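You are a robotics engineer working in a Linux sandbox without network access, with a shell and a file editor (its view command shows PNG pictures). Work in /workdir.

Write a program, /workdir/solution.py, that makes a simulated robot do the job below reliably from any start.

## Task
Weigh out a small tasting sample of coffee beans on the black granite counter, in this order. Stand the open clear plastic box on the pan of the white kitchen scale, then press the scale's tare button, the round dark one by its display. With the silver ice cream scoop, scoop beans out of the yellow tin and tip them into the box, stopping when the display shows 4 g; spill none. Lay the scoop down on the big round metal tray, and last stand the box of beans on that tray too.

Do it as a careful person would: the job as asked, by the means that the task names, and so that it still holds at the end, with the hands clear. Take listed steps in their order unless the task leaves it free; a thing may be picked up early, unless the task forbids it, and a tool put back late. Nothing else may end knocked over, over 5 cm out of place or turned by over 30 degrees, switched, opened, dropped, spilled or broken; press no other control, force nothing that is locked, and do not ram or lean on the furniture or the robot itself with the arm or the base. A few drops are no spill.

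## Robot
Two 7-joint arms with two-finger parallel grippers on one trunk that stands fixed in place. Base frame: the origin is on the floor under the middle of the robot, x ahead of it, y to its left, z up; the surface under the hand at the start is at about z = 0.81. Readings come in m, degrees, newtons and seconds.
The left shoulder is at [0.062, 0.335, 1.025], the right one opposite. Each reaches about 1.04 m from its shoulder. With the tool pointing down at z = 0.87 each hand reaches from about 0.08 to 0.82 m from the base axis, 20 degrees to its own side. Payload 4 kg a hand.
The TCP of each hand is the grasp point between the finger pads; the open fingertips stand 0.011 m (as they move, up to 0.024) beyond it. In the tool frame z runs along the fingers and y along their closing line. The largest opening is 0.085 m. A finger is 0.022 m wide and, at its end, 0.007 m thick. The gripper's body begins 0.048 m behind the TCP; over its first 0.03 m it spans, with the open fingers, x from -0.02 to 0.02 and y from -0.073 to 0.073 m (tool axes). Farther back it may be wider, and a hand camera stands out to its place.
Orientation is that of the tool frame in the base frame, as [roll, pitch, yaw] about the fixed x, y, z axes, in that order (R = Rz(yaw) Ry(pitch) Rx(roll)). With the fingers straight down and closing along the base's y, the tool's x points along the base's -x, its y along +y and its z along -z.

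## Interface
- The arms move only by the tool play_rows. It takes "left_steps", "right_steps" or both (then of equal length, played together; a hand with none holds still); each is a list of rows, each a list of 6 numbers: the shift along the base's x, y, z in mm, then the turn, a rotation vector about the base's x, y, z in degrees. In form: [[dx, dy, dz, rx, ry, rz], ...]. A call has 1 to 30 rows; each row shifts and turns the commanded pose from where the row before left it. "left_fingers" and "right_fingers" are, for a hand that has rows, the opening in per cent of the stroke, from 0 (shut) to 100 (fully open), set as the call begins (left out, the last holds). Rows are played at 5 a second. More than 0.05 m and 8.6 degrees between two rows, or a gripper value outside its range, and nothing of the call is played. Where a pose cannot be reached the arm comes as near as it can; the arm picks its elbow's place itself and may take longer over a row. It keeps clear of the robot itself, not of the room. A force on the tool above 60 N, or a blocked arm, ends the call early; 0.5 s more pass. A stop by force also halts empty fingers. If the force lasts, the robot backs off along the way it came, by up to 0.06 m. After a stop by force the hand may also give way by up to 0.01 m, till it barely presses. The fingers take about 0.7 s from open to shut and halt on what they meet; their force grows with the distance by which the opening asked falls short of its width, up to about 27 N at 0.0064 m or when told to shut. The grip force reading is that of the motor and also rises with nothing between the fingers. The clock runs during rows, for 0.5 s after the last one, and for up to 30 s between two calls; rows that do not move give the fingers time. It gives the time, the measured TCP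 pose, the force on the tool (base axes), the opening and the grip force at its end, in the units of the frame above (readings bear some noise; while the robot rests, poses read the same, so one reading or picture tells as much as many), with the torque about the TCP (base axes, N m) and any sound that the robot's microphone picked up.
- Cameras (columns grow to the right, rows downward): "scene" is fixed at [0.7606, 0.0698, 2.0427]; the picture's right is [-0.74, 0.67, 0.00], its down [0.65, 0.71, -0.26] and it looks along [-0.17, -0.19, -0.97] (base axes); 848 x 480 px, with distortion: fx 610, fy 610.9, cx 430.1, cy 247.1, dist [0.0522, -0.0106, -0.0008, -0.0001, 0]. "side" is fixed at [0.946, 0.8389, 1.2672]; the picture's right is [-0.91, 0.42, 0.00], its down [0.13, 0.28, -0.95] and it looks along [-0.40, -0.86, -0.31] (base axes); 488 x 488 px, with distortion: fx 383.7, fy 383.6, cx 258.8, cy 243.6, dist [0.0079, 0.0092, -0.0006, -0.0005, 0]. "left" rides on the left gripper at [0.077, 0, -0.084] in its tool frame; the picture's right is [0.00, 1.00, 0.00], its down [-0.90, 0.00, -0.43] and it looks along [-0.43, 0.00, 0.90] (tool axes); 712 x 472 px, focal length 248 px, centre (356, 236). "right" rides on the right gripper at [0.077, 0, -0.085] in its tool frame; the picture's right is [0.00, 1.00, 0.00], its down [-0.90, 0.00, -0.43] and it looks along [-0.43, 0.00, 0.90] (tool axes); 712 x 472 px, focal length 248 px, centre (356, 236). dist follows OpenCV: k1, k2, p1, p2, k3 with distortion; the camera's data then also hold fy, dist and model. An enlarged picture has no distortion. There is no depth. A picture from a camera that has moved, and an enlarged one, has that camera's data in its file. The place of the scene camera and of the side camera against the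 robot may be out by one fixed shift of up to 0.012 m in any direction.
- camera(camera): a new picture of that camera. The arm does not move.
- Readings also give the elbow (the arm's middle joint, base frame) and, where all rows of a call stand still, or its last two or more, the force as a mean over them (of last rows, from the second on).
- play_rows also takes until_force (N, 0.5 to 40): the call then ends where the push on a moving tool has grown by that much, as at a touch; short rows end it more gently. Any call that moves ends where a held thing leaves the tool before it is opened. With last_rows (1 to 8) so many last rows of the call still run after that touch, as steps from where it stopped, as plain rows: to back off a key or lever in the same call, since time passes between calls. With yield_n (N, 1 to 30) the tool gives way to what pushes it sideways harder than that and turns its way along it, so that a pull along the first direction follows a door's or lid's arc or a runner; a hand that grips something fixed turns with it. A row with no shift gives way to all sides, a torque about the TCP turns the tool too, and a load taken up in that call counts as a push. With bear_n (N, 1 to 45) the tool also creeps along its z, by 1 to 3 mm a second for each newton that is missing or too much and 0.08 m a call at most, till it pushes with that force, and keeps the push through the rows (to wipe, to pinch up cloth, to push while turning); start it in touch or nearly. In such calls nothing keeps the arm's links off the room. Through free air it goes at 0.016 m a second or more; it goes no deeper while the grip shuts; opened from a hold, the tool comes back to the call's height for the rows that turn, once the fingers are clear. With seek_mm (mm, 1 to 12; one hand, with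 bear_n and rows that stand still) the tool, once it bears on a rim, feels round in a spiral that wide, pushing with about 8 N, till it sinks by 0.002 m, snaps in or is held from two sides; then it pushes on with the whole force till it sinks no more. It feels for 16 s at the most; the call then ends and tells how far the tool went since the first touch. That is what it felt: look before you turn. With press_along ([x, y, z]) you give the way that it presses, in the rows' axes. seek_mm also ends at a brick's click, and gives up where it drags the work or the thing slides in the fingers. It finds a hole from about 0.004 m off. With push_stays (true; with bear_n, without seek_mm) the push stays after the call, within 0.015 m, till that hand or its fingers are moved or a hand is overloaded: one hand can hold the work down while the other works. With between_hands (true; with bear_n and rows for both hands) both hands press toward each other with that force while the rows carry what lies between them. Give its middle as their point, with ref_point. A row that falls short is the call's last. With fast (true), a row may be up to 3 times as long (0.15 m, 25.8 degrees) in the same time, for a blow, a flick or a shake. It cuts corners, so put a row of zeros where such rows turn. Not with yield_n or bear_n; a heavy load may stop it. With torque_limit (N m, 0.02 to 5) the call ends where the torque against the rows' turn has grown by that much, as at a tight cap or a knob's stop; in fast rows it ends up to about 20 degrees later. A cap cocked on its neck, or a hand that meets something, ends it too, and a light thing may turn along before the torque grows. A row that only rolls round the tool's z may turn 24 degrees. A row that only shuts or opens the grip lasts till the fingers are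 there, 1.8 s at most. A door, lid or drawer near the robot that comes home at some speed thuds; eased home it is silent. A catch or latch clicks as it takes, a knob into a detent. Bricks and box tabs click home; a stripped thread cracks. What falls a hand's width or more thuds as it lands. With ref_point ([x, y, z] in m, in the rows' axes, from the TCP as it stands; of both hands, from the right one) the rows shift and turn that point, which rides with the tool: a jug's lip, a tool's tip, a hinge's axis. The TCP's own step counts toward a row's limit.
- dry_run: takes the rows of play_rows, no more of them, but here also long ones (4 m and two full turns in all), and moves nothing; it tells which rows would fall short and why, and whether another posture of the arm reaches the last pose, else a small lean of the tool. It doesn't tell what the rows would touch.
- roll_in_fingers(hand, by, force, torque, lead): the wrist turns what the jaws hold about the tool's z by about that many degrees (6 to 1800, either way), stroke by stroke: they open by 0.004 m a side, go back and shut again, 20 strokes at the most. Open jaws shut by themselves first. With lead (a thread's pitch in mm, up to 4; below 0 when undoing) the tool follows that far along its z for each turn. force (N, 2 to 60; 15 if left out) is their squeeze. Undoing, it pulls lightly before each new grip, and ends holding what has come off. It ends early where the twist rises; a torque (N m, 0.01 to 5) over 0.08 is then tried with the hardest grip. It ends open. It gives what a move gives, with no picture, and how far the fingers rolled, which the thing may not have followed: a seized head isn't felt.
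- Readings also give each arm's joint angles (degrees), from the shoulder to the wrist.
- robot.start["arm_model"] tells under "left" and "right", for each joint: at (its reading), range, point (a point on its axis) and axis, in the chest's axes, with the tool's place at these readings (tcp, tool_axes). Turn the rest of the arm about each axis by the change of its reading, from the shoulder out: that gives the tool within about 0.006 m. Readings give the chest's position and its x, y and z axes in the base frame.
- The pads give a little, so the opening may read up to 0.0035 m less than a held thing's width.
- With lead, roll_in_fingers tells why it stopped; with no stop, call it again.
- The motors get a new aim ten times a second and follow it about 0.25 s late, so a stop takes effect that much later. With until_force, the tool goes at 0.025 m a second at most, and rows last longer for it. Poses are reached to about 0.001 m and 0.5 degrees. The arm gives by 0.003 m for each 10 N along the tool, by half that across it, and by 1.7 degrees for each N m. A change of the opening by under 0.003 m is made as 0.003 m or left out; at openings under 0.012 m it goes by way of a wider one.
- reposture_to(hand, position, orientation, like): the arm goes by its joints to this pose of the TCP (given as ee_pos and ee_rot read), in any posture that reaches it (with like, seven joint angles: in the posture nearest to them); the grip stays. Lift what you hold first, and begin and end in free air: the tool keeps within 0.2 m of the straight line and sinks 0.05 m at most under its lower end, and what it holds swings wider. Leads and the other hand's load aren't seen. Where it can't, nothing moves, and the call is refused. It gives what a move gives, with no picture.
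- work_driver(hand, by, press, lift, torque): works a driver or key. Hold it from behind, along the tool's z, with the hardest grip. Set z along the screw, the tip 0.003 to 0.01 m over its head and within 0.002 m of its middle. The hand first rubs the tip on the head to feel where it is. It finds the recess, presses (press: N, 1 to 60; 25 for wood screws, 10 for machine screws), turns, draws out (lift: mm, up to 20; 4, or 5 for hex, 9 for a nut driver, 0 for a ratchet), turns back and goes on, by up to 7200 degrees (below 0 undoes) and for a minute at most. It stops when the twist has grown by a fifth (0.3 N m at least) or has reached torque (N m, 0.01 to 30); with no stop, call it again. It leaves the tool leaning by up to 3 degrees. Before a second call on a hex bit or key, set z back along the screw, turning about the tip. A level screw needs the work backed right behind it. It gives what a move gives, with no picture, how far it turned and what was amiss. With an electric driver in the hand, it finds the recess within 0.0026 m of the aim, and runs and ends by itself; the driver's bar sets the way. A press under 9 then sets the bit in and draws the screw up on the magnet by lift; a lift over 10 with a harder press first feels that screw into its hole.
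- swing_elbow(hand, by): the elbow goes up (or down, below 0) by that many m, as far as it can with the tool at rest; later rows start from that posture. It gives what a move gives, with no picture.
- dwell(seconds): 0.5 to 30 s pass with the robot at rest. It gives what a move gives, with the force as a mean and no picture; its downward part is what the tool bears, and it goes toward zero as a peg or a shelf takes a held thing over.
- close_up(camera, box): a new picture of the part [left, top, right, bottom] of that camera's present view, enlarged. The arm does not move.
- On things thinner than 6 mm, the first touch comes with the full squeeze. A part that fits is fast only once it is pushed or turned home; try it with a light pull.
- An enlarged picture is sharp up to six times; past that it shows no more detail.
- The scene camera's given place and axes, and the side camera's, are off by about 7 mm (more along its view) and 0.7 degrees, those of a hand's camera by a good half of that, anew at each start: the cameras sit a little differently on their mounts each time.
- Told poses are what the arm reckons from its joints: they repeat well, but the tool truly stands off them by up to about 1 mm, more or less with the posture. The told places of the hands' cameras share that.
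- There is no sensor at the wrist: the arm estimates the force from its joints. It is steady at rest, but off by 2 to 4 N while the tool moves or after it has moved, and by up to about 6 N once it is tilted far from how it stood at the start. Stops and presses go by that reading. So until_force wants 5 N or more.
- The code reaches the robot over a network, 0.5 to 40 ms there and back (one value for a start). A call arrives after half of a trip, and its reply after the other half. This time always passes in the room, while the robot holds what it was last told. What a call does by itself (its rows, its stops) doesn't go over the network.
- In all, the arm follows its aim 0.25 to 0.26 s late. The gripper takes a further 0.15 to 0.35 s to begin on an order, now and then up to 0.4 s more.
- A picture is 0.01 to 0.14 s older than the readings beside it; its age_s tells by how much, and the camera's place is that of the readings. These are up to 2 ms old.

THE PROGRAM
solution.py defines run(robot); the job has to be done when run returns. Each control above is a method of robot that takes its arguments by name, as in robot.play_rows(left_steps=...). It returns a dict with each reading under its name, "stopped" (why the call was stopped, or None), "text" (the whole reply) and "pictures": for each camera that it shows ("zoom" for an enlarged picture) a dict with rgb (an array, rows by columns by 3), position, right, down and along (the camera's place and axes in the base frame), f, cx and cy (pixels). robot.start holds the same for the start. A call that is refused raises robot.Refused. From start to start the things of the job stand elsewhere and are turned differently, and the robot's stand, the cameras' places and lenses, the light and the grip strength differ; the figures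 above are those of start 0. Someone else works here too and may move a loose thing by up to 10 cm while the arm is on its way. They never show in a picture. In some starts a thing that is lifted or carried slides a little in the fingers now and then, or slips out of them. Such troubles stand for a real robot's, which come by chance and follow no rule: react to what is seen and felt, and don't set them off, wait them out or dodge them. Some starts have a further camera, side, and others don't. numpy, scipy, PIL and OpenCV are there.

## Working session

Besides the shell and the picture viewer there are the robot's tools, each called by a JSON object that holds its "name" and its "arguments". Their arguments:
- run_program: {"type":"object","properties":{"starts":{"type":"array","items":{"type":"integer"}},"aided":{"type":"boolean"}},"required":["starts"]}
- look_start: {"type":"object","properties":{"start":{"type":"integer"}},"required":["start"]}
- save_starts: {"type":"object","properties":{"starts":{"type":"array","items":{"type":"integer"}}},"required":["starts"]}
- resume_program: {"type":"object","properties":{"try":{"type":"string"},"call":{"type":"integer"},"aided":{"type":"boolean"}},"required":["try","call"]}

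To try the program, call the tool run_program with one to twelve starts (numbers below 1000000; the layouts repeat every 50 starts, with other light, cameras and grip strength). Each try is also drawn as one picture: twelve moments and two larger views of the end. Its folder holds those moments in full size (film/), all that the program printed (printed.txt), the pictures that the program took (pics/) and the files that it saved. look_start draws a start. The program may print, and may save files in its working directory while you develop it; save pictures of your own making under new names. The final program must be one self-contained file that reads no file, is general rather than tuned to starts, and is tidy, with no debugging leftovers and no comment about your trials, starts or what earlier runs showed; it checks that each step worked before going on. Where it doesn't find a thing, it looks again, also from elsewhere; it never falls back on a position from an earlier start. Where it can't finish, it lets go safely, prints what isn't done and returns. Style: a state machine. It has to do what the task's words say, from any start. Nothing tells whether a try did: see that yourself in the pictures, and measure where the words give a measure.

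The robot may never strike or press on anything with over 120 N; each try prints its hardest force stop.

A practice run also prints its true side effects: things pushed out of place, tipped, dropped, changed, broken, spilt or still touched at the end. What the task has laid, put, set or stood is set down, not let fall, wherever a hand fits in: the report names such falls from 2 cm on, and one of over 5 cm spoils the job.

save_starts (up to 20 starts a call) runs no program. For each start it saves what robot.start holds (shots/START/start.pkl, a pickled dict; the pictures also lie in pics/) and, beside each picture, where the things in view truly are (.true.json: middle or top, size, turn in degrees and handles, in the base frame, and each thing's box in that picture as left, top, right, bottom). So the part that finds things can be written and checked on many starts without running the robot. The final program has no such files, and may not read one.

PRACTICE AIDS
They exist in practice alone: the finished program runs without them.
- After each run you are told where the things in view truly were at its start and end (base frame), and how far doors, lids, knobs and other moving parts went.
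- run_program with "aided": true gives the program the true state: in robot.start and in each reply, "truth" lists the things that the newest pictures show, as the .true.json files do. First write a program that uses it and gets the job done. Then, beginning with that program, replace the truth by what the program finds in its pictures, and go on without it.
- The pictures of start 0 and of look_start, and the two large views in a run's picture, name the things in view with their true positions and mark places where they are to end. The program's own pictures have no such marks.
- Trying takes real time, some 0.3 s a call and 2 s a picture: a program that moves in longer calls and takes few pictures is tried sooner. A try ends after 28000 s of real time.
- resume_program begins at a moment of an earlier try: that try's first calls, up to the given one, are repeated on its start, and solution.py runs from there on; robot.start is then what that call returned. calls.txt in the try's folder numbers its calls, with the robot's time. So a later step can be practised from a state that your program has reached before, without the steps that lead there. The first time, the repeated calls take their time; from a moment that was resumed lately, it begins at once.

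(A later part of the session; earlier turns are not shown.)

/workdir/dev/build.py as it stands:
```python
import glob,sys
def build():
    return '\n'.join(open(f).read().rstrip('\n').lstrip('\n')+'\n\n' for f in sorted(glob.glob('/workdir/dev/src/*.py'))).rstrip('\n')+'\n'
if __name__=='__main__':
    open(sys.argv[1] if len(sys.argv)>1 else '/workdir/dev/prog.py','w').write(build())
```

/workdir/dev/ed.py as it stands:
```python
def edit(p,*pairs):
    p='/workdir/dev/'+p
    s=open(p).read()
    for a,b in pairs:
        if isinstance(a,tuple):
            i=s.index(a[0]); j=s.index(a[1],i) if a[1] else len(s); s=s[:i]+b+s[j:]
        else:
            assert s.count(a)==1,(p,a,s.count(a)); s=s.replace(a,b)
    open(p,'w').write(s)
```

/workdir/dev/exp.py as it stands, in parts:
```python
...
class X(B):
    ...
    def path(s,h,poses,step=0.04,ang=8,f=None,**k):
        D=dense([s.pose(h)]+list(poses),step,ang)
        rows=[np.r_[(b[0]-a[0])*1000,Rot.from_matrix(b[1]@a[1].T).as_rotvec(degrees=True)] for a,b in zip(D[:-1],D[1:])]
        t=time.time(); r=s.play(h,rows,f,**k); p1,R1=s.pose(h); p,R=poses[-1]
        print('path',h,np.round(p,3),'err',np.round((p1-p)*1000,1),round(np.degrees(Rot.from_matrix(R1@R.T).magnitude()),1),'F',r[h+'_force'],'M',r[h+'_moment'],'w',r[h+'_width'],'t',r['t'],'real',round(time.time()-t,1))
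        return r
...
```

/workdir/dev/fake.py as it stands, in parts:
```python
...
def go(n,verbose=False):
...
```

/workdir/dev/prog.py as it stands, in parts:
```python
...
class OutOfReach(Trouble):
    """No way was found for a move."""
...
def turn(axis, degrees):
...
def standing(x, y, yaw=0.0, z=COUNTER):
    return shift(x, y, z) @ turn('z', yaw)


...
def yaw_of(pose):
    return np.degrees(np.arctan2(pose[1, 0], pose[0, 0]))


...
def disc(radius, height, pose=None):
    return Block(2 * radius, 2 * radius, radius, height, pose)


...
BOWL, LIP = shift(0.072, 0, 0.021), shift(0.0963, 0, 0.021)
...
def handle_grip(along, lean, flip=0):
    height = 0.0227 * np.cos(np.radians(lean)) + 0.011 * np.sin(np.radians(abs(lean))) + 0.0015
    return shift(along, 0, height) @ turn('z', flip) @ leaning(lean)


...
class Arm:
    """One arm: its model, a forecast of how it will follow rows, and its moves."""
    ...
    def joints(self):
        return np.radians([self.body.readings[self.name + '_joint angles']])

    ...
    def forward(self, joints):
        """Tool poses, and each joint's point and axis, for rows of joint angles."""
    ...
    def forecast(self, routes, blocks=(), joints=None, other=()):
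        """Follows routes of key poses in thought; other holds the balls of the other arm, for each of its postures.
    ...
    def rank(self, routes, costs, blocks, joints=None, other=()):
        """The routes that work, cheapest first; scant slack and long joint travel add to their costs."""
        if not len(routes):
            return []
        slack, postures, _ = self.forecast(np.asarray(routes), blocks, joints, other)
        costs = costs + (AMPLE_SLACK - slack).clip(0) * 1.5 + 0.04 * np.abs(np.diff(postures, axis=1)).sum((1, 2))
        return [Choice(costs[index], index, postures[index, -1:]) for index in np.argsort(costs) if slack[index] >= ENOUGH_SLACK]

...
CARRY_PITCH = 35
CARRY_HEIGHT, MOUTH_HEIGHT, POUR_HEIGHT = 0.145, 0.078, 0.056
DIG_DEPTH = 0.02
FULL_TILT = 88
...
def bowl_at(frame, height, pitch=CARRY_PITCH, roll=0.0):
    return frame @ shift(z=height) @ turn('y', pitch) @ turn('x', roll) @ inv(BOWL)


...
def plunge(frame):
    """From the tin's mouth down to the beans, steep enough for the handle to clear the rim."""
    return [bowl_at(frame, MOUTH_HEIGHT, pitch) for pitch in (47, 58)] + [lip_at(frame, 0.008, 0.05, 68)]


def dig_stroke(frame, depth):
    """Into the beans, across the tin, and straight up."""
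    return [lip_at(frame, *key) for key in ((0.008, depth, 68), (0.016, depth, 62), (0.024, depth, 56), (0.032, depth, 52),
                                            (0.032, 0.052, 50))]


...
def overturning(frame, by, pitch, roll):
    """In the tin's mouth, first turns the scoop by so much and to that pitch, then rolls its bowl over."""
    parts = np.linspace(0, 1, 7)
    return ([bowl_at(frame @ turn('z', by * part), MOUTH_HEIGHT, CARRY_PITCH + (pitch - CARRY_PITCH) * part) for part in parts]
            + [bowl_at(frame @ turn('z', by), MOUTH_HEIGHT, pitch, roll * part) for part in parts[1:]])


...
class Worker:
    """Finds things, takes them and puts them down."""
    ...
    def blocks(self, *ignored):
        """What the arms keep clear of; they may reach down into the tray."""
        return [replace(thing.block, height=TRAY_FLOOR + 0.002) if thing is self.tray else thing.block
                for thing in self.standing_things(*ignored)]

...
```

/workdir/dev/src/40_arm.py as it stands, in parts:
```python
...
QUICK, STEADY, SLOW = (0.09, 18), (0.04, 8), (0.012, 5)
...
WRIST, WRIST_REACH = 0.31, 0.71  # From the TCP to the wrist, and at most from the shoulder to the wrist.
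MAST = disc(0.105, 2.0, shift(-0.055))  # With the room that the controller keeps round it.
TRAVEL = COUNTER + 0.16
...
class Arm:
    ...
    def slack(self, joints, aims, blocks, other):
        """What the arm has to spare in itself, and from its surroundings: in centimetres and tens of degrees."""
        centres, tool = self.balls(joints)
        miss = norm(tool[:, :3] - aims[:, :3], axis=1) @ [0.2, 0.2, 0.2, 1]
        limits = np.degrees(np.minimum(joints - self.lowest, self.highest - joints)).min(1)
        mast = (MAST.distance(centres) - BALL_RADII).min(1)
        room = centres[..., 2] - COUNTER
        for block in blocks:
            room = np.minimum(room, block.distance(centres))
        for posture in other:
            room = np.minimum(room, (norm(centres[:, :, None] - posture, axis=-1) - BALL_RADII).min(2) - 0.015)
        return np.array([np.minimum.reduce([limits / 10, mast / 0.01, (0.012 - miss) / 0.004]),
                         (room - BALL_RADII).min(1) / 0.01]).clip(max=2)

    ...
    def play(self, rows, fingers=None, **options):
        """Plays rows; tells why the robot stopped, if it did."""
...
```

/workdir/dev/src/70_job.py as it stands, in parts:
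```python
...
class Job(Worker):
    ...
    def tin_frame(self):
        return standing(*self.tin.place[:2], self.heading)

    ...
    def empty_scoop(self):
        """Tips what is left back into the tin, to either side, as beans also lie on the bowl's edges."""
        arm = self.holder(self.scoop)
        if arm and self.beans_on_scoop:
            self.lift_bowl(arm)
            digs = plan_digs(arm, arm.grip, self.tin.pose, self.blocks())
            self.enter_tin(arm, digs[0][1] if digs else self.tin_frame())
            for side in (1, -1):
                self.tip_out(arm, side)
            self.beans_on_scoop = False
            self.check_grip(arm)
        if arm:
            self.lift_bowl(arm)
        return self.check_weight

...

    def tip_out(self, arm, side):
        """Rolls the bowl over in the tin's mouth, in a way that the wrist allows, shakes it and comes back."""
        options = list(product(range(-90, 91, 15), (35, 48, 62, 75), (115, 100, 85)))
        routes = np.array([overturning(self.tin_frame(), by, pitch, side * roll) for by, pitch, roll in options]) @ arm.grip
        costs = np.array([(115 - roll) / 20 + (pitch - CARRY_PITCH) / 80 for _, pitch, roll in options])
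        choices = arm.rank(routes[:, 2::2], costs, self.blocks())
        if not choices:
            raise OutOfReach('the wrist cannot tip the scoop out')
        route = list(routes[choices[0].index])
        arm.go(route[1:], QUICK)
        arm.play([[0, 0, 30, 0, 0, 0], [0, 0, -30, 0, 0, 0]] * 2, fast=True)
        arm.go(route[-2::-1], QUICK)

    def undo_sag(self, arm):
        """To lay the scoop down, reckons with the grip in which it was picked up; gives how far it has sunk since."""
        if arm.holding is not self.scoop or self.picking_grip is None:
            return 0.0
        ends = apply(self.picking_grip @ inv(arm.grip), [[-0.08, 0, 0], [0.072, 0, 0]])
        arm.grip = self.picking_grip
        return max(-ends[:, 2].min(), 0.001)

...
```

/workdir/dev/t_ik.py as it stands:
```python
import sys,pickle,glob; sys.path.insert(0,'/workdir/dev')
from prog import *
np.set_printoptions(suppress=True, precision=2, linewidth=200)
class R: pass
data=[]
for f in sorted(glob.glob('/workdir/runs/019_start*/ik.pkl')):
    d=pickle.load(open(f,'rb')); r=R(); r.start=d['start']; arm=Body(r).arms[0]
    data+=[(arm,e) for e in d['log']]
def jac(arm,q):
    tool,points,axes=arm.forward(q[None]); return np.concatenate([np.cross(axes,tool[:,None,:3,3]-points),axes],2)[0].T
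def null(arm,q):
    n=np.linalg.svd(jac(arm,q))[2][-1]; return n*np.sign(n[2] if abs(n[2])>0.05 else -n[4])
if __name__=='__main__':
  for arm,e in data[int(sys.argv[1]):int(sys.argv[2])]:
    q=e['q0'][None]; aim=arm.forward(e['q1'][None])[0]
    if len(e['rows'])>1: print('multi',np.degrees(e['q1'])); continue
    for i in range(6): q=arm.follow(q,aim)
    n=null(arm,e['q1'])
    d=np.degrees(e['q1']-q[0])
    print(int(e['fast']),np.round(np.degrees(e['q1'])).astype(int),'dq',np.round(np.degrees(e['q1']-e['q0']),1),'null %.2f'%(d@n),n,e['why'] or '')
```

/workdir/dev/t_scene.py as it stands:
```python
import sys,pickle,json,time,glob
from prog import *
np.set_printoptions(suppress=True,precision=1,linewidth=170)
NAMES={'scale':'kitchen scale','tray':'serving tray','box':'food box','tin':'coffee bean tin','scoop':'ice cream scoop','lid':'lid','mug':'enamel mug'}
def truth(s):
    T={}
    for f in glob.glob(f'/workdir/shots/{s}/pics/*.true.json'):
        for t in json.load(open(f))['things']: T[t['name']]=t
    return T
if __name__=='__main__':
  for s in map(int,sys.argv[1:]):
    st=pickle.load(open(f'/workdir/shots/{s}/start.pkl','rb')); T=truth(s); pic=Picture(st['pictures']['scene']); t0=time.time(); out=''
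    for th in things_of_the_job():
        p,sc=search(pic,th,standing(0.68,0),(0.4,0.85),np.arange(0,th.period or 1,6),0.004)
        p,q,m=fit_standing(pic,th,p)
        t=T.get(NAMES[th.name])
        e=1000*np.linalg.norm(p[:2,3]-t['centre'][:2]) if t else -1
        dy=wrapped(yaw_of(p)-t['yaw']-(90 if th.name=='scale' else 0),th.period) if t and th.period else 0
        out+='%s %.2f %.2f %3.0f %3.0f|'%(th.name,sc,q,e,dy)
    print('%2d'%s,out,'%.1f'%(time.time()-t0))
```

```bash
cd /workdir/dev && cat > /tmp/dbg.py <<'E'
import sys; sys.path.insert(0,'/workdir/dev')
import fake
from fake import *
np.set_printoptions(suppress=True,precision=2,linewidth=200)
_go=Arm.go
def go_(s,keys,*a,**k):
    f=s.forecast(np.array([keys]))
    try: return _go(s,keys,*a,**k)
    finally: print('  go',s.name,len(keys),(1000*keys[-1][:3,3]).round(),np.degrees(s.joints[0]).round(),'fc',f[0],np.degrees(f[1][0,-1]-s.joints[0]).round() if np.abs(f[1][0,-1]-s.joints[0]).max()>0.05 else '',f[2].any())
Arm.go=go_
for n in 'box_to_scale fetch_tin take_scoop turn_scoop dig pour empty_scoop regrip lay_scoop return_tin box_to_tray recover give_up'.split():
    def w(f,n=n):
        def g(s,*a): print('STATE',n); return f(s,*a)
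        g.__name__=n; return g
    setattr(Job,n,w(getattr(Job,n)))
_pp=Worker.plan_put
def pp(s,arm,thing,grip,places,joints=None,sag=0.):
    r=_pp(s,arm,thing,grip,places,joints,sag)
    if joints is None: print('  plan_put',thing.name,len(places),sorted({tuple(p[:2,3].round(2).tolist()) for _,p in places})[:20] if r is None and len(places)<170 else '',r is not None)
    return r
Worker.plan_put=pp
fake.go(int(sys.argv[1]))
E
export OMP_NUM_THREADS=1; python /tmp/dbg.py 6 | sed -n '/take_scoop/,$p' | cut -c1-400 | head -60; python /tmp/dbg.py 13 | sed -n '/STATE dig/,/lay_scoop/p' | cut -c1-200;  python /tmp/dbg.py 22 | sed -n '/STATE take_scoop/,/lay_scoop/p' | cut -c1-200
```

```text
STATE take_scoop
STATE turn_scoop
  go right 3 [ 280. -710. 1070.] [-50.  18.  15.  81.  -5.  82.  34.] fc [2.]  False
  go left 3 [574. 222. 884.] [ -4.  41. -27.  83.  20.  61.   8.] fc [2.]  False
  plan_put scoop 15  True
  go left 1 [574. 222. 850.] [ -3.  43. -26.  85.  21.  56.   6.] fc [2.]  False
  go left 1 [660. 245. 850.] [ -6.  54. -31.  65.  27.  68.  35.] fc [2.]  False
  go left 1 [660. 245. 879.] [ -6.  52. -32.  63.  26.  72.  36.] fc [2.]  False
STATE take_scoop
  go left 3 [653. 258. 882.] [-54.  72. -67.  97.   3.  22.  81.] fc [2.]  False
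STATE dig
  go left 1 [652. 258. 956.] [-55.  64. -70.  96.   0.  28.  77.] fc [2.]  False
  go left 1 [ 408.  318. 1029.] [-65.  37. -80.  96.  12.  78.  89.] fc [2.]  False
  go left 3 [ 393.  264. 1001.] [-33.  19. -68. 106.  28.  72.  61.] fc [2.]  False
  go left 5 [398. 280. 979.] [-53.  27. -75. 107.  20.  65.  76.] fc [2.]  False
  go left 9 [408. 318. 962.] [-62.  39. -75. 105.  17.  67.  88.] fc [2.]  False
STATE pour
  go left 1 [ 408.  318. 1026.] [-64.  35. -80.  97.  13.  77.  89.] fc [2.]  False
  go left 1 [ 532.   28. 1029.] [  1.  28. -44.  85.  18.  55.   5.] fc [2.]  False
  go left 1 [532.  28. 958.] [  2.  32. -41.  93.  22.  43.   2.] fc [2.]  False
  go left 16 [532.  28. 958.] [  5.  31. -36.  93.  18.  43.   5.] fc [1.95]  False
  go left 1 [ 532.   28. 1029.] [  3.  27. -39.  85.  15.  54.   7.] fc [2.]  False
STATE dig
  go left 1 [ 408.  318. 1029.] [-61.  27. -68.  97.   5.  76.  98.] fc [2.]  False
  go left 3 [ 393.  264. 1001.] [-23.  16. -58. 107.  28.  72.  60.] fc [2.]  False
  go left 5 [398. 280. 979.] [-45.  20. -64. 108.  16.  64.  80.] fc [2.]  False
  go left 9 [408. 318. 962.] [-56.  30. -64. 106.  10.  64.  95.] fc [2.]  False
STATE pour
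  go left 1 [ 408.  318. 1026.] [-60.  25. -68.  98.   6.  75.  96.] fc [2.]  False
  go left 1 [ 532.   28. 1029.] [  6.  30. -39.  79.  17.  62.   6.] fc [2.]  False
  go left 1 [532.  28. 958.] [  7.  33. -37.  88.  20.  50.   3.] fc [2.]  False
  go left 8 [532.  28. 958.] [  7.  33. -36.  88.  20.  50.   3.] fc [2.]  False
  go left 1 [ 532.   28. 1029.] [  6.  30. -38.  79.  17.  62.   6.] fc [2.]  False
STATE empty_scoop
  go left 1 [ 454.  291. 1029.] [-41.  37. -69.  84.  19.  87. 108.] fc [2.]  False
  go left 12 [ 409.  236. 1011.] [ 142. -104.   25.  107.   59.  110.  175.] fc [-205.21] [-161.  129.  -11.   11. -117.  -23.    0.] False
  go left 12 [454. 291. 962.] [136. -72.  69.  95.  55. 104.  73.] fc [1.21]  False
  go left 12 [382. 322. 960.] [122. -77. 112.  84.   1. 101. -18.] fc [1.37]  False
  go left 12 [454. 291. 962.] [136. -71.  70.  95.  54. 103.  74.] fc [1.37]  False
  go left 1 [ 454.  291. 1026.] [137. -66.  67.  88.  49. 109.  75.] fc [0.83]  False
STATE lay_scoop
  plan_put scoop 270  False
  plan_put scoop 150 [(0.4, -0.7), (0.4, -0.07), (0.44, -0.66), (0.47, -0.7), (0.47, -0.63), (0.51, -0.66), (0.51, -0.59), (0.54, -0.7), (0.54, -0.63), (0.54, -0.56), (0.54, -0.45), (0.54, -0.35), (0.54, -0.28), (0.58, -0.66), (0.58, -0.49), (0.58, -0.38), (0.58, -0.31), (0.61, -0.42), (0.61, -0.35), (0.61, -0.24)] False
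STATE recover
STATE lay_scoop
  plan_put scoop 270  False
  plan_put scoop 150 [(0.4, -0.7), (0.4, -0.07), (0.44, -0.66), (0.47, -0.7), (0.47, -0.63), (0.51, -0.66), (0.51, -0.59), (0.54, -0.7), (0.54, -0.63), (0.54, -0.56), (0.54, -0.45), (0.54, -0.35), (0.54, -0.28), (0.58, -0.66), (0.58, -0.49), (0.58, -0.38), (0.58, -0.31), (0.61, -0.42), (0.61, -0.35), (0.61, -0.24)] False
STATE recover
STATE lay_scoop
  plan_put scoop 270  False
  plan_put scoop 150 [(0.4, -0.7), (0.4, -0.07), (0.44, -0.66), (0.47, -0.7), (0.47, -0.63), (0.51, -0.66), (0.51, -0.59), (0.54, -0.7), (0.54, -0.63), (0.54, -0.56), (0.54, -0.45), (0.54, -0.35), (0.54, -0.28), (0.58, -0.66), (0.58, -0.49), (0.58, -0.38), (0.58, -0.31), (0.61, -0.42), (0.61, -0.35), (0.61, -0.24)] False
STATE recover
STATE lay_scoop
  plan_put scoop 270  False
  plan_put scoop 150 [(0.4, -0.7), (0.4, -0.07), (0.44, -0.66), (0.47, -0.7), (0.47, -0.63), (0.51, -0.66), (0.51, -0.59), (0.54, -0.7), (0.54, -0.63), (0.54, -0.56), (0.54, -0.45), (0.54, -0.35), (0.54, -0.28), (0.58, -0.66), (0.58, -0.49), (0.58, -0.38), (0.58, -0.31), (0.61, -0.42), (0.61, -0.35), (0.61, -0.24)] False
STATE give_up
STATE empty_scoop
  go left 1 [ 454.  291. 1047.] [137. -64.  66.  85.  48. 111.  76.] fc [0.64]  False
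  plan_put scoop 120  True
  go left 1 [ 454.  291. 1047.] [137. -64.  66.  85.  48. 111.  76.] fc [0.64]  False
STATE dig
  go left 1 [658. 297. 959.] [ 49.  33.  47. 112.  50.   5. -86.] fc [2.]  False
  go left 1 [ 387.  207. 1031.] [ 49.   4.  18. 107.  12.  66. -80.] fc [2.]  False
  go left 3 [ 427.  247. 1002.] [ 16.  23.  23.  92. -22.  85. -33.] fc [2.]  False
  go left 5 [415. 235. 980.] [ 32.  14.  25. 105.  -9.  65. -49.] fc [2.]  False
  go left 9 [387. 207. 964.] [ 51.   9.  26. 115.   7.  54. -75.] fc [1.27]  False
STATE pour
  go left 1 [ 387.  207. 1028.] [ 53.   5.  26. 106.   8.  66. -75.] fc [2.]  False
  go left 1 [ 565.   21. 1031.] [ 45.  39.  22.  55.  -6.  84. -63.] fc [2.]  False
  go left 1 [565.  21. 960.] [ 46.  41.  21.  65.  -6.  72. -63.] fc [2.]  False
  go right 3 [512. -56. 904.] [-11.  41. -20. 112. -74.  44.  87.] fc [2.]  False
  go left 16 [565.  21. 960.] [ 48.  41.  25.  65.  -9.  73. -61.] fc [1.62]  False
  go right 3 [ 280. -710. 1070.] [-45.  18.  21.  81.  -6.  82.  36.] fc [2.]  False
  go left 1 [ 565.   21. 1031.] [ 47.  39.  26.  56.  -9.  84. -61.] fc [2.]  False
STATE dig
  go left 1 [ 433.  181. 1031.] [ 57.  17.  39.  93.  -2.  74. -94.] fc [2.]  False
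  go left 3 [ 447.  235. 1002.] [ 20.  22.  35.  98. -35.  81. -50.] fc [2.]  False
  go left 5 [443. 219. 980.] [ 38.  18.  38. 101. -20.  67. -68.] fc [2.]  False
  go left 9 [433. 181. 964.] [ 55.  20.  39. 102.  -8.  62. -89.] fc [2.]  False
STATE pour
  go left 1 [ 433.  181. 1028.] [ 57.  17.  41.  94.  -5.  73. -90.] fc [2.]  False
  go left 1 [ 583.    1. 1031.] [ 44.  47.  30.  41. -18.  95. -74.] fc [2.]  False
  go left 1 [583.   1. 960.] [ 46.  48.  30.  53. -18.  82. -73.] fc [2.]  False
  go right 3 [568. -76. 879.] [-12.  53. -16.  93. -61.  57. 136.] fc [2.]  False
  go left 8 [583.   1. 960.] [ 46.  48.  29.  53. -17.  82. -73.] fc [2.]  False
  go right 3 [ 280. -710. 1070.] [-45.  18.  22.  81.  -7.  82.  37.] fc [2.]  False
  go left 1 [ 583.    1. 1031.] [ 44.  47.  29.  41. -17.  95. -74.] fc [2.]  False
STATE empty_scoop
  go left 1 [ 547.  228. 1031.] [  41.   36.   54.   71.  -26.   89. -141.] fc [2.]  False
  go left 12 [ 492.  274. 1010.] [137. -65. 110.  67.   5. 101. -92.] fc [1.56] [ 1.  2.  4. -0. -3. -0.  3.] False
  go left 12 [547. 228. 964.] [  42.   38.   54.   81.  -30.   78. -137.] fc [-0.73] [ 2.  2.  5.  0. -3.  2.  3.] False
  go left 12 [486. 224. 999.] [  62.  116.  163.   96.  -64.  110. -175.] fc [-87.36] [ 18. -12. -33.   1.  16. -24.   0.] False
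STATE recover
STATE empty_scoop
  go left 1 [ 486.  224. 1062.] [  62.  108.  165.   92.  -61.  109. -170.] fc [0.46]  False
  go left 1 [ 387.  351. 1031.] [ 70.  21.  99. 108. -23.  76.  81.] fc [0.8]  True
  go left 12 [388. 202. 960.] [ 82.  84.  84.  81.  -7. 100.  26.] fc [0.94]  False
  go left 12 [387. 351. 964.] [ 61.  24.  88. 116. -28.  66.  85.] fc [1.19]  False
  go left 12 [374. 283. 983.] [  7.  41.  76. 134. -60. 111.  46.] fc [0.6]  False
  go left 12 [387. 351. 964.] [ 60.  22.  86. 116. -26.  64.  82.] fc [1.02]  False
  go left 1 [ 387.  351. 1028.] [ 70.  18.  95. 108. -20.  74.  76.] fc [2.]  False
STATE lay_scoop
STATE take_scoop
STATE turn_scoop
  go right 3 [ 280. -710. 1070.] [-29.  21.  46.  82. -15.  84.  45.] fc [2.]  False
  go left 3 [554. 361. 884.] [-18.  36. -22.  90.  16.  57.  15.] fc [2.]  False
  plan_put scoop 15  True
  go left 1 [554. 361. 850.] [-17.  39. -21.  92.  17.  52.  14.] fc [2.]  False
  go left 1 [525. 175. 850.] [  30.   37.   18.   94.  -14.   51. -126.] fc [2.]  False
  go left 1 [525. 175. 879.] [  30.   35.   19.   92.  -13.   55. -127.] fc [2.]  False
STATE take_scoop
  go left 3 [ 280.  710. 1070.] [-39.  19.  31.  82.  -9.  82.  39.] fc [2.]  False
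  go right 3 [533. 162. 885.] [ 26.  62.  -2.  53. -48.  76. 110.] fc [2.]  False
STATE dig
  go right 1 [533. 162. 959.] [ 26.  57.  -1.  48. -48.  82. 104.] fc [2.]  False
  go right 1 [ 522. -366. 1031.] [ 17.  16.  36.  94. -21.  65.  55.] fc [2.]  False
  go right 3 [ 571. -338. 1002.] [ 19.  47.  37.  52. -12. 104.  41.] fc [1.31]  False
  go right 5 [ 556. -346.  980.] [ 20.  33.  36.  79. -17.  77.  46.] fc [1.76]  False
  go right 9 [ 522. -366.  964.] [ 17.  22.  35. 100. -24.  57.  58.] fc [2.]  False
STATE pour
  go right 1 [ 522. -366. 1028.] [ 18.  18.  37.  92. -20.  67.  53.] fc [2.]  False
  go right 1 [ 533.  -50. 1031.] [ 60.  39.  51.  65. -22.  85. -65.] fc [2.]  False
  go right 1 [533. -50. 960.] [ 61.  42.  50.  74. -24.  74. -64.] fc [2.]  False
  go left 3 [518.  27. 879.] [  1.  48.  -5. 104. -76.  59. 147.] fc [1.73]  False
  go right 16 [533. -50. 960.] [ 63.  43.  54.  74. -27.  75. -62.] fc [1.52]  False
  go left 3 [ 280.  710. 1070.] [-37.  19.  33.  82. -10.  83.  40.] fc [1.72]  False
  go right 1 [ 533.  -50. 1031.] [ 61.  40.  55.  65. -24.  86. -64.] fc [2.]  False
STATE dig
  go right 1 [ 559. -227. 1031.] [ 49.  35.  59.  76. -22.  80. -53.] fc [2.]  False
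  go right 3 [ 587. -276. 1002.] [ 11.  47.  42.  57. -45. 106. -39.] fc [1.12]  False
  go right 5 [ 579. -261.  980.] [ 29.  40.  50.  72. -35.  86. -41.] fc [1.5]  False
  go right 9 [ 559. -227.  964.] [ 47.  38.  56.  83. -27.  72. -50.] fc [2.]  False
STATE pour
  go right 1 [ 559. -227. 1028.] [ 46.  35.  57.  76. -24.  81. -52.] fc [2.]  False
STATE regrip
STATE empty_scoop
  go right 1 [ 584. -217. 1031.] [ 43.  40.  59.  67. -30.  88. -66.] fc [2.]  False
  go right 12 [ 505. -319.  960.] [-27.  51.  21. 132. -93. 102.  49.] fc [1.26]  False
  go right 12 [ 584. -217.  964.] [ 42.  42.  56.  75. -32.  79. -63.] fc [1.69]  False
  go right 12 [ 510. -284.  960.] [ 79.  65.  51. 110.  47.  56.  -9.] fc [2.]  False
  go right 12 [ 584. -217.  964.] [ 42.  42.  56.  75. -32.  79. -63.] fc [2.]  False
  go right 1 [ 584. -217. 1028.] [ 41.  39.  57.  67. -30.  88. -66.] fc [2.]  False
  plan_put scoop 120  True
  go right 1 [ 584. -217. 1028.] [ 41.  39.  57.  67. -30.  88. -66.] fc [2.]  False
  go right 1 [ 758. -197.  941.] [ 48.  70.  67.  46. -14.  72. -75.] fc [2.]  False
  go right 1 [ 758. -197.  880.] [ 49.  74.  66.  49. -15.  67. -78.] fc [2.]  False
STATE box_to_scale
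STATE fetch_tin
STATE take_scoop
  go right 3 [ 758. -197.  885.] [ 49.  74.  66.  49. -15.  67. -78.] fc [2.]  False
STATE dig
  go right 1 [ 758. -197.  959.] [ 48.  69.  67.  45. -13.  74. -75.] fc [2.]  False
  go right 1 [ 538. -387. 1031.] [ -3.  20.  15.  87. -18.  69.  68.] fc [2.]  False
  go right 3 [ 578. -347. 1002.] [15. 44. 21. 54.  1. 98. 48.] fc [1.87]  False
  go right 5 [ 566. -359.  980.] [ 8. 32. 17. 76. -6. 75. 54.] fc [2.]  False
  go right 9 [ 538. -387.  964.] [ -2.  24.  15.  93. -17.  60.  69.] fc [2.]  False
STATE pour
  go right 1 [ 538. -387. 1028.] [ -1.  21.  16.  86. -15.  70.  66.] fc [2.]  False
  go right 1 [ 502. -193. 1031.] [29. 16. 16. 91. -6. 65.  8.] fc [2.]  False
  go right 1 [ 502. -193.  960.] [ 28.  20.  15. 100.  -8.  53.  10.] fc [2.]  False
  go left 3 [530. -10. 945.] [ 11.  43.  -9.  77. -36.  67.  57.] fc [2.]  False
  go right 8 [ 502. -193.  960.] [ 28.  20.  15. 100.  -7.  53.  10.] fc [2.]  False
  go left 3 [ 280.  710. 1070.] [-36.  19.  34.  82. -11.  83.  40.] fc [2.]  False
  go right 1 [ 502. -193. 1031.] [28. 16. 16. 91. -6. 65.  8.] fc [2.]  False
STATE empty_scoop
  go right 1 [ 538. -387. 1031.] [ -1.  21.  16.  84. -14.  72.  64.] fc [2.]  False
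  go right 12 [ 521. -371.  960.] [-34.  55.  13.  96. -70. 104.  25.] fc [1.29]  False
  go right 12 [ 538. -387.  964.] [  1.  25.  17.  91. -15.  62.  66.] fc [1.39]  False
  go right 12 [ 510. -284.  960.] [ 73.  56.  38. 113.  59.  61. -19.] fc [2.]  False
  go right 12 [ 538. -387.  964.] [  1.  25.  17.  91. -15.  62.  66.] fc [2.]  False
  go right 1 [ 538. -387. 1028.] [  1.  22.  18.  84. -13.  72.  64.] fc [2.]  False
STATE lay_scoop
```

```bash
cd /workdir/dev && cat > /tmp/tip3.py <<'E'
import sys; sys.path.insert(0,'/workdir/dev')
from t_ik import *
arm=data[0][0]; grip=handle_grip(-0.055,60)@turn('y',-4.5)
for q,side in (([-41,37,-69,84,19,87,108],1),([41,36,54,71,-26,89,-141],1),([42,38,54,81,-30,78,-137],-1)):
    q=np.radians([q]); b=arm.forward(q)[0][0]@inv(grip)@BOWL; frame=standing(*b[:2,3],yaw_of(b))
    q=arm.forecast(np.array([[bowl_at(frame,MOUTH_HEIGHT)@grip]]),[],q)[1][0,-1:]
    options = list(product(range(-90, 91, 15), (35, 48, 62, 75), (115, 100, 85)))
    routes = np.array([overturning(frame, by, pitch, side * roll) for by, pitch, roll in options]) @ grip
    costs = np.array([(115 - roll) / 20 + (pitch - CARRY_PITCH) / 80 for _, pitch, roll in options])
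    for c in arm.rank(routes[:, 2::2], costs, [], q)[:8]:
        s,p,_=arm.forecast(routes[c.index][None,1:],[],q); s2,p2,_=arm.forecast(routes[c.index][None,2::2],[],q)
        print(options[c.index],round(c.cost,2),s,s2,np.degrees(p[0,-1]).round(),np.degrees(p2[0,-1]).round(),np.degrees(np.abs(np.diff(p[0],axis=0)).max(1)).round())
    print()
E
OMP_NUM_THREADS=1 python /tmp/tip3.py
```

```text
(-15, 62, 115) 0.99 [-26.62] [1.07] [ -45.   97. -131.   93.   50.   99.  175.] [-29.  34. -16.  94. -33.  86. -79.] [ 3.  3.  3.  3.  3.  4. 20. 17. 16. 17. 16. 20.]
(-60, 75, 115) 1.1 [-115.35] [1.76] [  -9.   97. -157.   69.   56.  117.  175.] [ -9.  37. -16.  78. -17.  99. -59.] [ 5.  4.  4.  6.  8. 13. 17. 19. 15. 21. 20. 17.]
(-30, 62, 115) 1.11 [-32.31] [1.04] [ -29.  101. -143.   82.   54.  117.  175.] [-21.  40. -17.  83. -27.  95. -77.] [ 3.  2.  3.  3.  3.  4. 19. 17. 17. 14. 18. 21.]
(-75, 75, 115) 1.17 [-164.87] [1.17] [  -1.   93. -158.   52.   54.  117.  175.] [ -4.  41. -20.  72. -10. 105. -54.] [ 6.  5.  5.  7. 10. 12. 19. 13. 20. 22. 16. 22.]
(-45, 62, 115) 1.33 [-81.61] [0.9] [ -16.  101. -151.   68.   56.  117.  175.] [-14.  45. -19.  72. -21. 103. -75.] [ 4.  3.  3.  3.  4.  4. 18. 18. 14. 16. 20. 19.]
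(30, 35, 85) 1.73 [1.5] [1.49] [-92.  75. -95. 126.  32.  38. 160.] [-92.  75. -95. 126.  32.  38. 160.] [ 3.  3.  3.  3.  3.  3. 12. 11. 10. 10. 11. 12.]
(-75, 75, 100) 1.85 [-114.35] [1.91] [  -8.   95. -155.   69.   56.  117.  175.] [ -7.  35. -16.  79. -15.  98. -62.] [ 6.  5.  5.  7. 10. 12. 16. 14. 15. 20. 17. 16.]
(-90, 75, 100) 1.87 [-162.97] [1.37] [  -0.   92. -155.   54.   55.  117.  175.] [ -2.  38. -20.  74.  -9. 103. -57.] [ 7.  6.  7.  8. 11. 12. 17. 14. 20. 17. 15. 20.]

(-90, 48, 115) 0.51 [1.29] [1.3] [ 54.  50.  15.  75.  30. 104.  -2.] [ 54.  50.  16.  75.  30. 104.  -2.] [11. 11. 11. 11. 12. 14. 15. 13. 12. 12. 12. 11.]
(-90, 35, 115) 0.68 [0.98] [0.99] [ 59.  58.  17.  74.  33. 107. -12.] [ 59.  58.  17.  74.  32. 107. -11.] [11. 10.  9. 10. 10. 10. 17. 14. 13. 13. 12. 12.]
(-90, 62, 115) 0.68 [1.31] [1.32] [ 46.  43.  13.  75.  27. 102.  10.] [ 46.  43.  13.  75.  27. 102.  10.] [12. 12. 13. 15. 17. 19. 12. 11. 11. 12. 11. 10.]
(-90, 75, 115) 1.19 [0.99] [0.99] [ 37.  39.  11.  72.  22. 101.  22.] [ 37.  39.  10.  72.  22. 101.  22.] [15. 13. 15. 19. 21. 19. 10. 11. 11. 12. 11. 10.]
(-90, 48, 100) 1.25 [1.29] [1.3] [ 51.  48.  18.  72.  24. 104. -11.] [ 52.  48.  18.  72.  24. 104. -10.] [11. 11. 11. 11. 12. 14. 13. 11. 11. 10. 10. 10.]
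(-90, 35, 100) 1.27 [1.08] [1.09] [ 57.  56.  20.  72.  27. 106. -21.] [ 57.  56.  20.  72.  26. 106. -21.] [11. 10.  9. 10. 10. 10. 15. 13. 12. 11. 11. 11.]
(-90, 62, 100) 1.41 [1.31] [1.3] [ 43.  43.  16.  71.  20. 103.   2.] [ 43.  43.  16.  71.  20. 103.   2.] [12. 12. 13. 15. 17. 19. 10. 10. 10. 10. 10. 10.]
(-90, 35, 85) 1.84 [1.36] [1.36] [ 56.  52.  23.  72.  21. 103. -30.] [ 56.  52.  23.  72.  21. 103. -30.] [11. 10.  9. 10. 10. 10. 13. 11. 10. 10.  9.  9.]

(-15, 62, 115) 0.91 [-60.] [1.34] [  55.   96.  142.   65.  -58.  117. -175.] [ 37.  48.   3.  64.  36. 104.  80.] [ 8.  8.  7.  6.  6.  5. 23. 22. 13. 20. 21. 22.]
(0, 75, 115) 1.1 [-96.77] [1.44] [  48.   93.  148.   66.  -62.  117. -175.] [ 33.  41.   6.  68.  28. 100.  68.] [11. 10.  9.  9.  9.  9. 30. 15. 21. 22. 25. 15.]
(-15, 75, 115) 1.12 [-47.6] [1.53] [  59.   92.  140.   80.  -59.  115. -175.] [35. 35.  1. 79. 35. 91. 72.] [12. 10.  9.  9.  8.  8. 30. 30. 17. 23. 24. 25.]
(-90, 62, 115) 1.14 [-168.55] [1.13] [  54.    4.    9.  138.   88.   40. -175.] [ 37.  10. -16. 132.  78.  53.  81.] [12. 12. 13. 14. 17. 19. 14. 20. 37. 45. 27. 16.]
(-75, 62, 115) 1.26 [-78.26] [1.02] [ 107.   57.   99.  122.  -28.   33. -175.] [ 45.  18.  -8. 120.  66.  63.  81.] [11. 10. 11. 12. 14. 16. 18. 27. 45. 27. 28. 57.]
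(15, 75, 115) 1.65 [-150.55] [0.84] [  41.   90.  148.   48.  -61.  117. -175.] [ 30.  47.  10.  57.  21. 109.  64.] [10. 10. 10.  9. 10. 11. 26. 17. 22. 25. 18. 22.]
(-60, 75, 115) 1.72 [-106.33] [0.83] [  99.   48.   95.  114.  -21.   40. -175.] [ 35.  16.  -8. 112.  54.  61.  85.] [14. 12. 11. 13. 16. 17. 17. 26. 45. 30. 19. 59.]
(-60, 62, 115) 1.72 [-17.24] [0.71] [  96.   74.  108.  109.  -38.   57. -175.] [ 47.  26.  -4. 107.  56.  73.  82.] [11. 10.  9. 10. 11. 13. 20. 29. 35. 16. 22. 23.]
```

```bash
cd /workdir/dev && python - <<'E'
from ed import edit
edit('src/40_arm.py', ("MAST = disc(0.105,", "MAST = disc(0.095,"), ("mast / 0.01,", "mast / 0.03,"))
edit('src/70_job.py',
('''            for side in (1, -1):
                self.tip_out(arm, side)
''','''            if max(self.tip_out(arm, side) for side in (1, -1)) < FULL_TILT:
                raise OutOfReach('the wrist cannot tip the scoop out')
'''),
(("    def tip_out(self", "    def undo_sag"),
'''    def tip_out(self, arm, side):
        """Rolls the bowl over in the tin's mouth as far as the wrist allows, shakes it and comes back; gives the roll."""
        options = list(product(range(-90, 91, 15), (35, 48, 62), (115, 100, 85, 65, 45)))
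        routes = np.array([overturning(self.tin_frame(), by, pitch, side * roll) for by, pitch, roll in options]) @ arm.grip
        for choice in arm.rank(routes[:, 1:], np.array([(115 - roll) / 20 for _, _, roll in options]), self.blocks()):
            route = list(routes[choice.index])
            arm.go(route[1:], QUICK)
            arm.play([[0, 0, 30, 0, 0, 0], [0, 0, -30, 0, 0, 0]] * 2, fast=True)
            arm.go(route[-2::-1], QUICK)
            return options[choice.index][2]
        return 0

'''))
E
python build.py; cat > /tmp/tip2.py <<'E'
import sys,time; sys.path.insert(0,'/workdir/dev')
from t_ik import *
arm=data[0][0]; grip=handle_grip(-0.056,59)
def best(q,frame,side):
    options = list(product(range(-90, 91, 15), (35, 48, 62), (115, 100, 85, 65, 45)))
    routes = np.array([overturning(frame, by, pitch, side * roll) for by, pitch, roll in options]) @ grip
    ch=arm.rank(routes[:,1:],np.array([(115-r)/20 for _,p,r in options]),[],q)
    return options[ch[0].index] if ch else None
for xy in [(0.38,0.215),(0.42,0.34),(0.4,0.55),(0.55,0.1),(0.6,0.35),(0.5,0.6)]:
    frames=[standing(*xy,h) for h in range(0,360,30)]
    routes=[np.array([bowl_at(frame, CARRY_HEIGHT), bowl_at(frame, MOUTH_HEIGHT), plunge(frame)[-1],*dig_stroke(frame, DIG_DEPTH)[::3], bowl_at(frame, MOUTH_HEIGHT, 28, 22), bowl_at(frame, MOUTH_HEIGHT, 28, -22), bowl_at(frame, MOUTH_HEIGHT)]) @ grip for frame in frames]
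    for c in arm.rank(routes,0,[],arm.home_joints):
        f=frames[c.index]; t=time.time()
        print(xy,round(yaw_of(f)),np.degrees(c.joints[0]).round(),[best(c.joints,f,s) for s in (1,-1)],round(time.time()-t,1),flush=True)
E
OMP_NUM_THREADS=1 python /tmp/tip2.py
```

```text
(0.38, 0.215) -120 [-35.  29. -36.  96.  -4.  73. 123.] [(90, 62, 85), (30, 48, 115)] 0.4
(0.38, 0.215) -150 [-23.  40. -42.  80.   9.  86. 133.] [(90, 62, 65), (60, 62, 115)] 0.4
(0.38, 0.215) -90 [-46.  15. -32. 114. -18.  61. 114.] [(90, 62, 115), (0, 35, 115)] 0.4
(0.38, 0.215) 180 [-10.  47. -47.  69.  20.  97. 147.] [(75, 62, 45), (90, 62, 115)] 0.4
(0.42, 0.34) -90 [-54.  26. -29.  98. -10.  70. 121.] [(90, 62, 100), (30, 48, 115)] 0.4
(0.42, 0.34) -120 [-44.  38. -35.  80.   3.  84. 131.] [(90, 62, 65), (60, 48, 115)] 0.4
(0.42, 0.34) -60 [-62.  12. -24. 117. -23.  57. 111.] [(75, 62, 115), (0, 35, 115)] 0.4
(0.42, 0.34) -150 [-32.  47. -41.  67.  15.  96. 145.] [(90, 62, 65), (75, 62, 115)] 0.3
(0.42, 0.34) 60 [ -13.   18.  -62.  118.   42.   69. -131.] [(-45, 62, 115), (-75, 48, 100)] 0.3
(0.4, 0.55) -60 [-75.  30. -21.  90. -12.  73. 121.] [(90, 62, 100), (30, 48, 115)] 0.4
(0.4, 0.55) 120 [  -7.   26.   -6.   94.   25.   74. -129.] [(-45, 35, 115), (-90, 62, 115)] 0.4
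(0.4, 0.55) -30 [-80.  16. -16. 111. -23.  58. 108.] [(75, 62, 115), (15, 35, 115)] 0.4
(0.4, 0.55) 90 [ -14.   13.  -18.  114.   33.   59. -113.] [(-15, 35, 115), (-75, 62, 115)] 0.4
(0.4, 0.55) 150 [  -8.   37.    6.   74.   13.   87. -140.] [(-60, 48, 115), (-60, 62, 85)] 0.3
(0.4, 0.55) -90 [-66.  42. -27.  69.   0.  89. 133.] [(90, 62, 85), (60, 48, 115)] 0.3
(0.55, 0.1) -90 [-24.  36. -39.  86.  -2.  61.  82.] [(75, 48, 115), (15, 35, 115)] 0.4
(0.55, 0.1) -60 [-27.  22. -42. 108.  -5.  40.  53.] [(45, 48, 115), (0, 35, 115)] 0.4
(0.55, 0.1) 30 [  21.   33.  -45.   94.   50.   71. -112.] [(-30, 48, 115), (-60, 48, 115)] 0.4
(0.55, 0.1) 0 [  3.  20. -49. 113.  47.  47. -79.] [(0, 35, 115), (-45, 35, 115)] 0.4
(0.55, 0.1) -30 [-15.  13. -43. 118.  15.  29.  -7.] [(15, 48, 115), (-15, 35, 115)] 0.4
(0.55, 0.1) -120 [-13.  51. -40.  57.   7.  86. 103.] [(90, 62, 115), (45, 48, 115)] 0.3
(0.55, 0.1) 60 [  31.   45.  -36.   67.   45.   90. -128.] [(-60, 62, 115), (-90, 48, 115)] 0.3
(0.6, 0.35) -90 [-39.  48. -33.  60.   1.  83. 104.] [(90, 62, 115), (45, 48, 115)] 0.3
(0.6, 0.35) -60 [-47.  32. -32.  89.  -9.  59.  85.] [(75, 48, 115), (0, 35, 115)] 0.4
(0.6, 0.35) 60 [   9.   28.  -20.   93.   37.   65. -105.] [(-15, 35, 115), (-75, 48, 115)] 0.4
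(0.6, 0.35) 90 [  15.   42.  -12.   65.   30.   85. -121.] [(-45, 35, 115), (-90, 62, 115)] 0.3
(0.6, 0.35) 30 [ -5.  16. -25. 112.  37.  43. -74.] [(0, 35, 115), (-45, 48, 115)] 0.4
(0.6, 0.35) 0 [-27.  11. -27. 119.   9.  28.  -5.] [(15, 48, 115), (-15, 48, 115)] 0.4
(0.6, 0.35) -30 [-48.  19. -34. 110. -11.  38.  55.] [(45, 48, 115), (0, 35, 115)] 0.4
(0.5, 0.6) -60 [-68.  43. -25.  67.  -6.  80. 109.] [(90, 62, 115), (30, 48, 115)] 0.3
(0.5, 0.6) -30 [-73.  28. -22.  94. -16.  58.  92.] [(75, 48, 115), (15, 35, 115)] 0.3
(0.5, 0.6) 120 [  -5.   39.    5.   71.   19.   80. -116.] [(-45, 35, 115), (-90, 62, 115)] 0.3
(0.5, 0.6) 90 [  -7.   24.   -2.   97.   29.   60. -100.] [(-15, 35, 115), (-75, 48, 115)] 0.4
(0.5, 0.6) 60 [-19.  12.  -8. 116.  31.  40. -70.] [(0, 35, 115), (-45, 48, 115)] 0.4
(0.5, 0.6) 30 [-49.   6. -17. 123.   2.  27.   0.] [(15, 48, 115), (-15, 48, 115)] 0.4
```

```bash
cd /workdir; ls dev dev/src runs | head -100; wc -l dev/src/*.py; cat dev/mk.sh
```

```text
dev:
__pycache__
base.py
beans.py
build.py
ed.py
exp.py
fake.py
kin.py
lay.py
log.sh
mk.sh
mkdigits.py
mont.py
pic.py
prog.py
replay.py
sol_017.py
src
steps.py
summ.py
t_box.py
t_digits.py
t_faint.py
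t_grip.py
t_grip2.py
t_grip3.py
t_hand.py
t_ik.py
t_ik2.py
t_read.py
t_scene.py
t_scene2.py
t_spot.py
wrap.py
zooms.py

dev/src:
10_head.py
20_things.py
30_sight.py
40_arm.py
50_scooping.py
60_worker.py
70_job.py

runs:
003_start19
004_start0
005_start27
006_start8
007_start20
008_start13
009_start13
010_start0
010_start1
010_start2
010_start3
010_start4
010_start5
011_start13
012_start113
012_start13
012_start163
012_start63
013_start213
013_start263
013_start313
013_start363
014_start1
014_start12
014_start3
014_start8
015_start16
015_start19
015_start22
015_start3
016_start313
016_start363
016_start57
016_start75
017_start0
017_start1
017_start2
017_start4
017_start5
017_start6
017_start7
017_start8
018_start0
019_start0
019_start1
019_start2
019_start3
  164 dev/src/10_head.py
  125 dev/src/20_things.py
  331 dev/src/30_sight.py
  286 dev/src/40_arm.py
   95 dev/src/50_scooping.py
  262 dev/src/60_worker.py
  452 dev/src/70_job.py
 1715 total
#!/bin/bash
cd /workdir; python dev/build.py; cat dev/prog.py dev/wrap.py > solution.py
```

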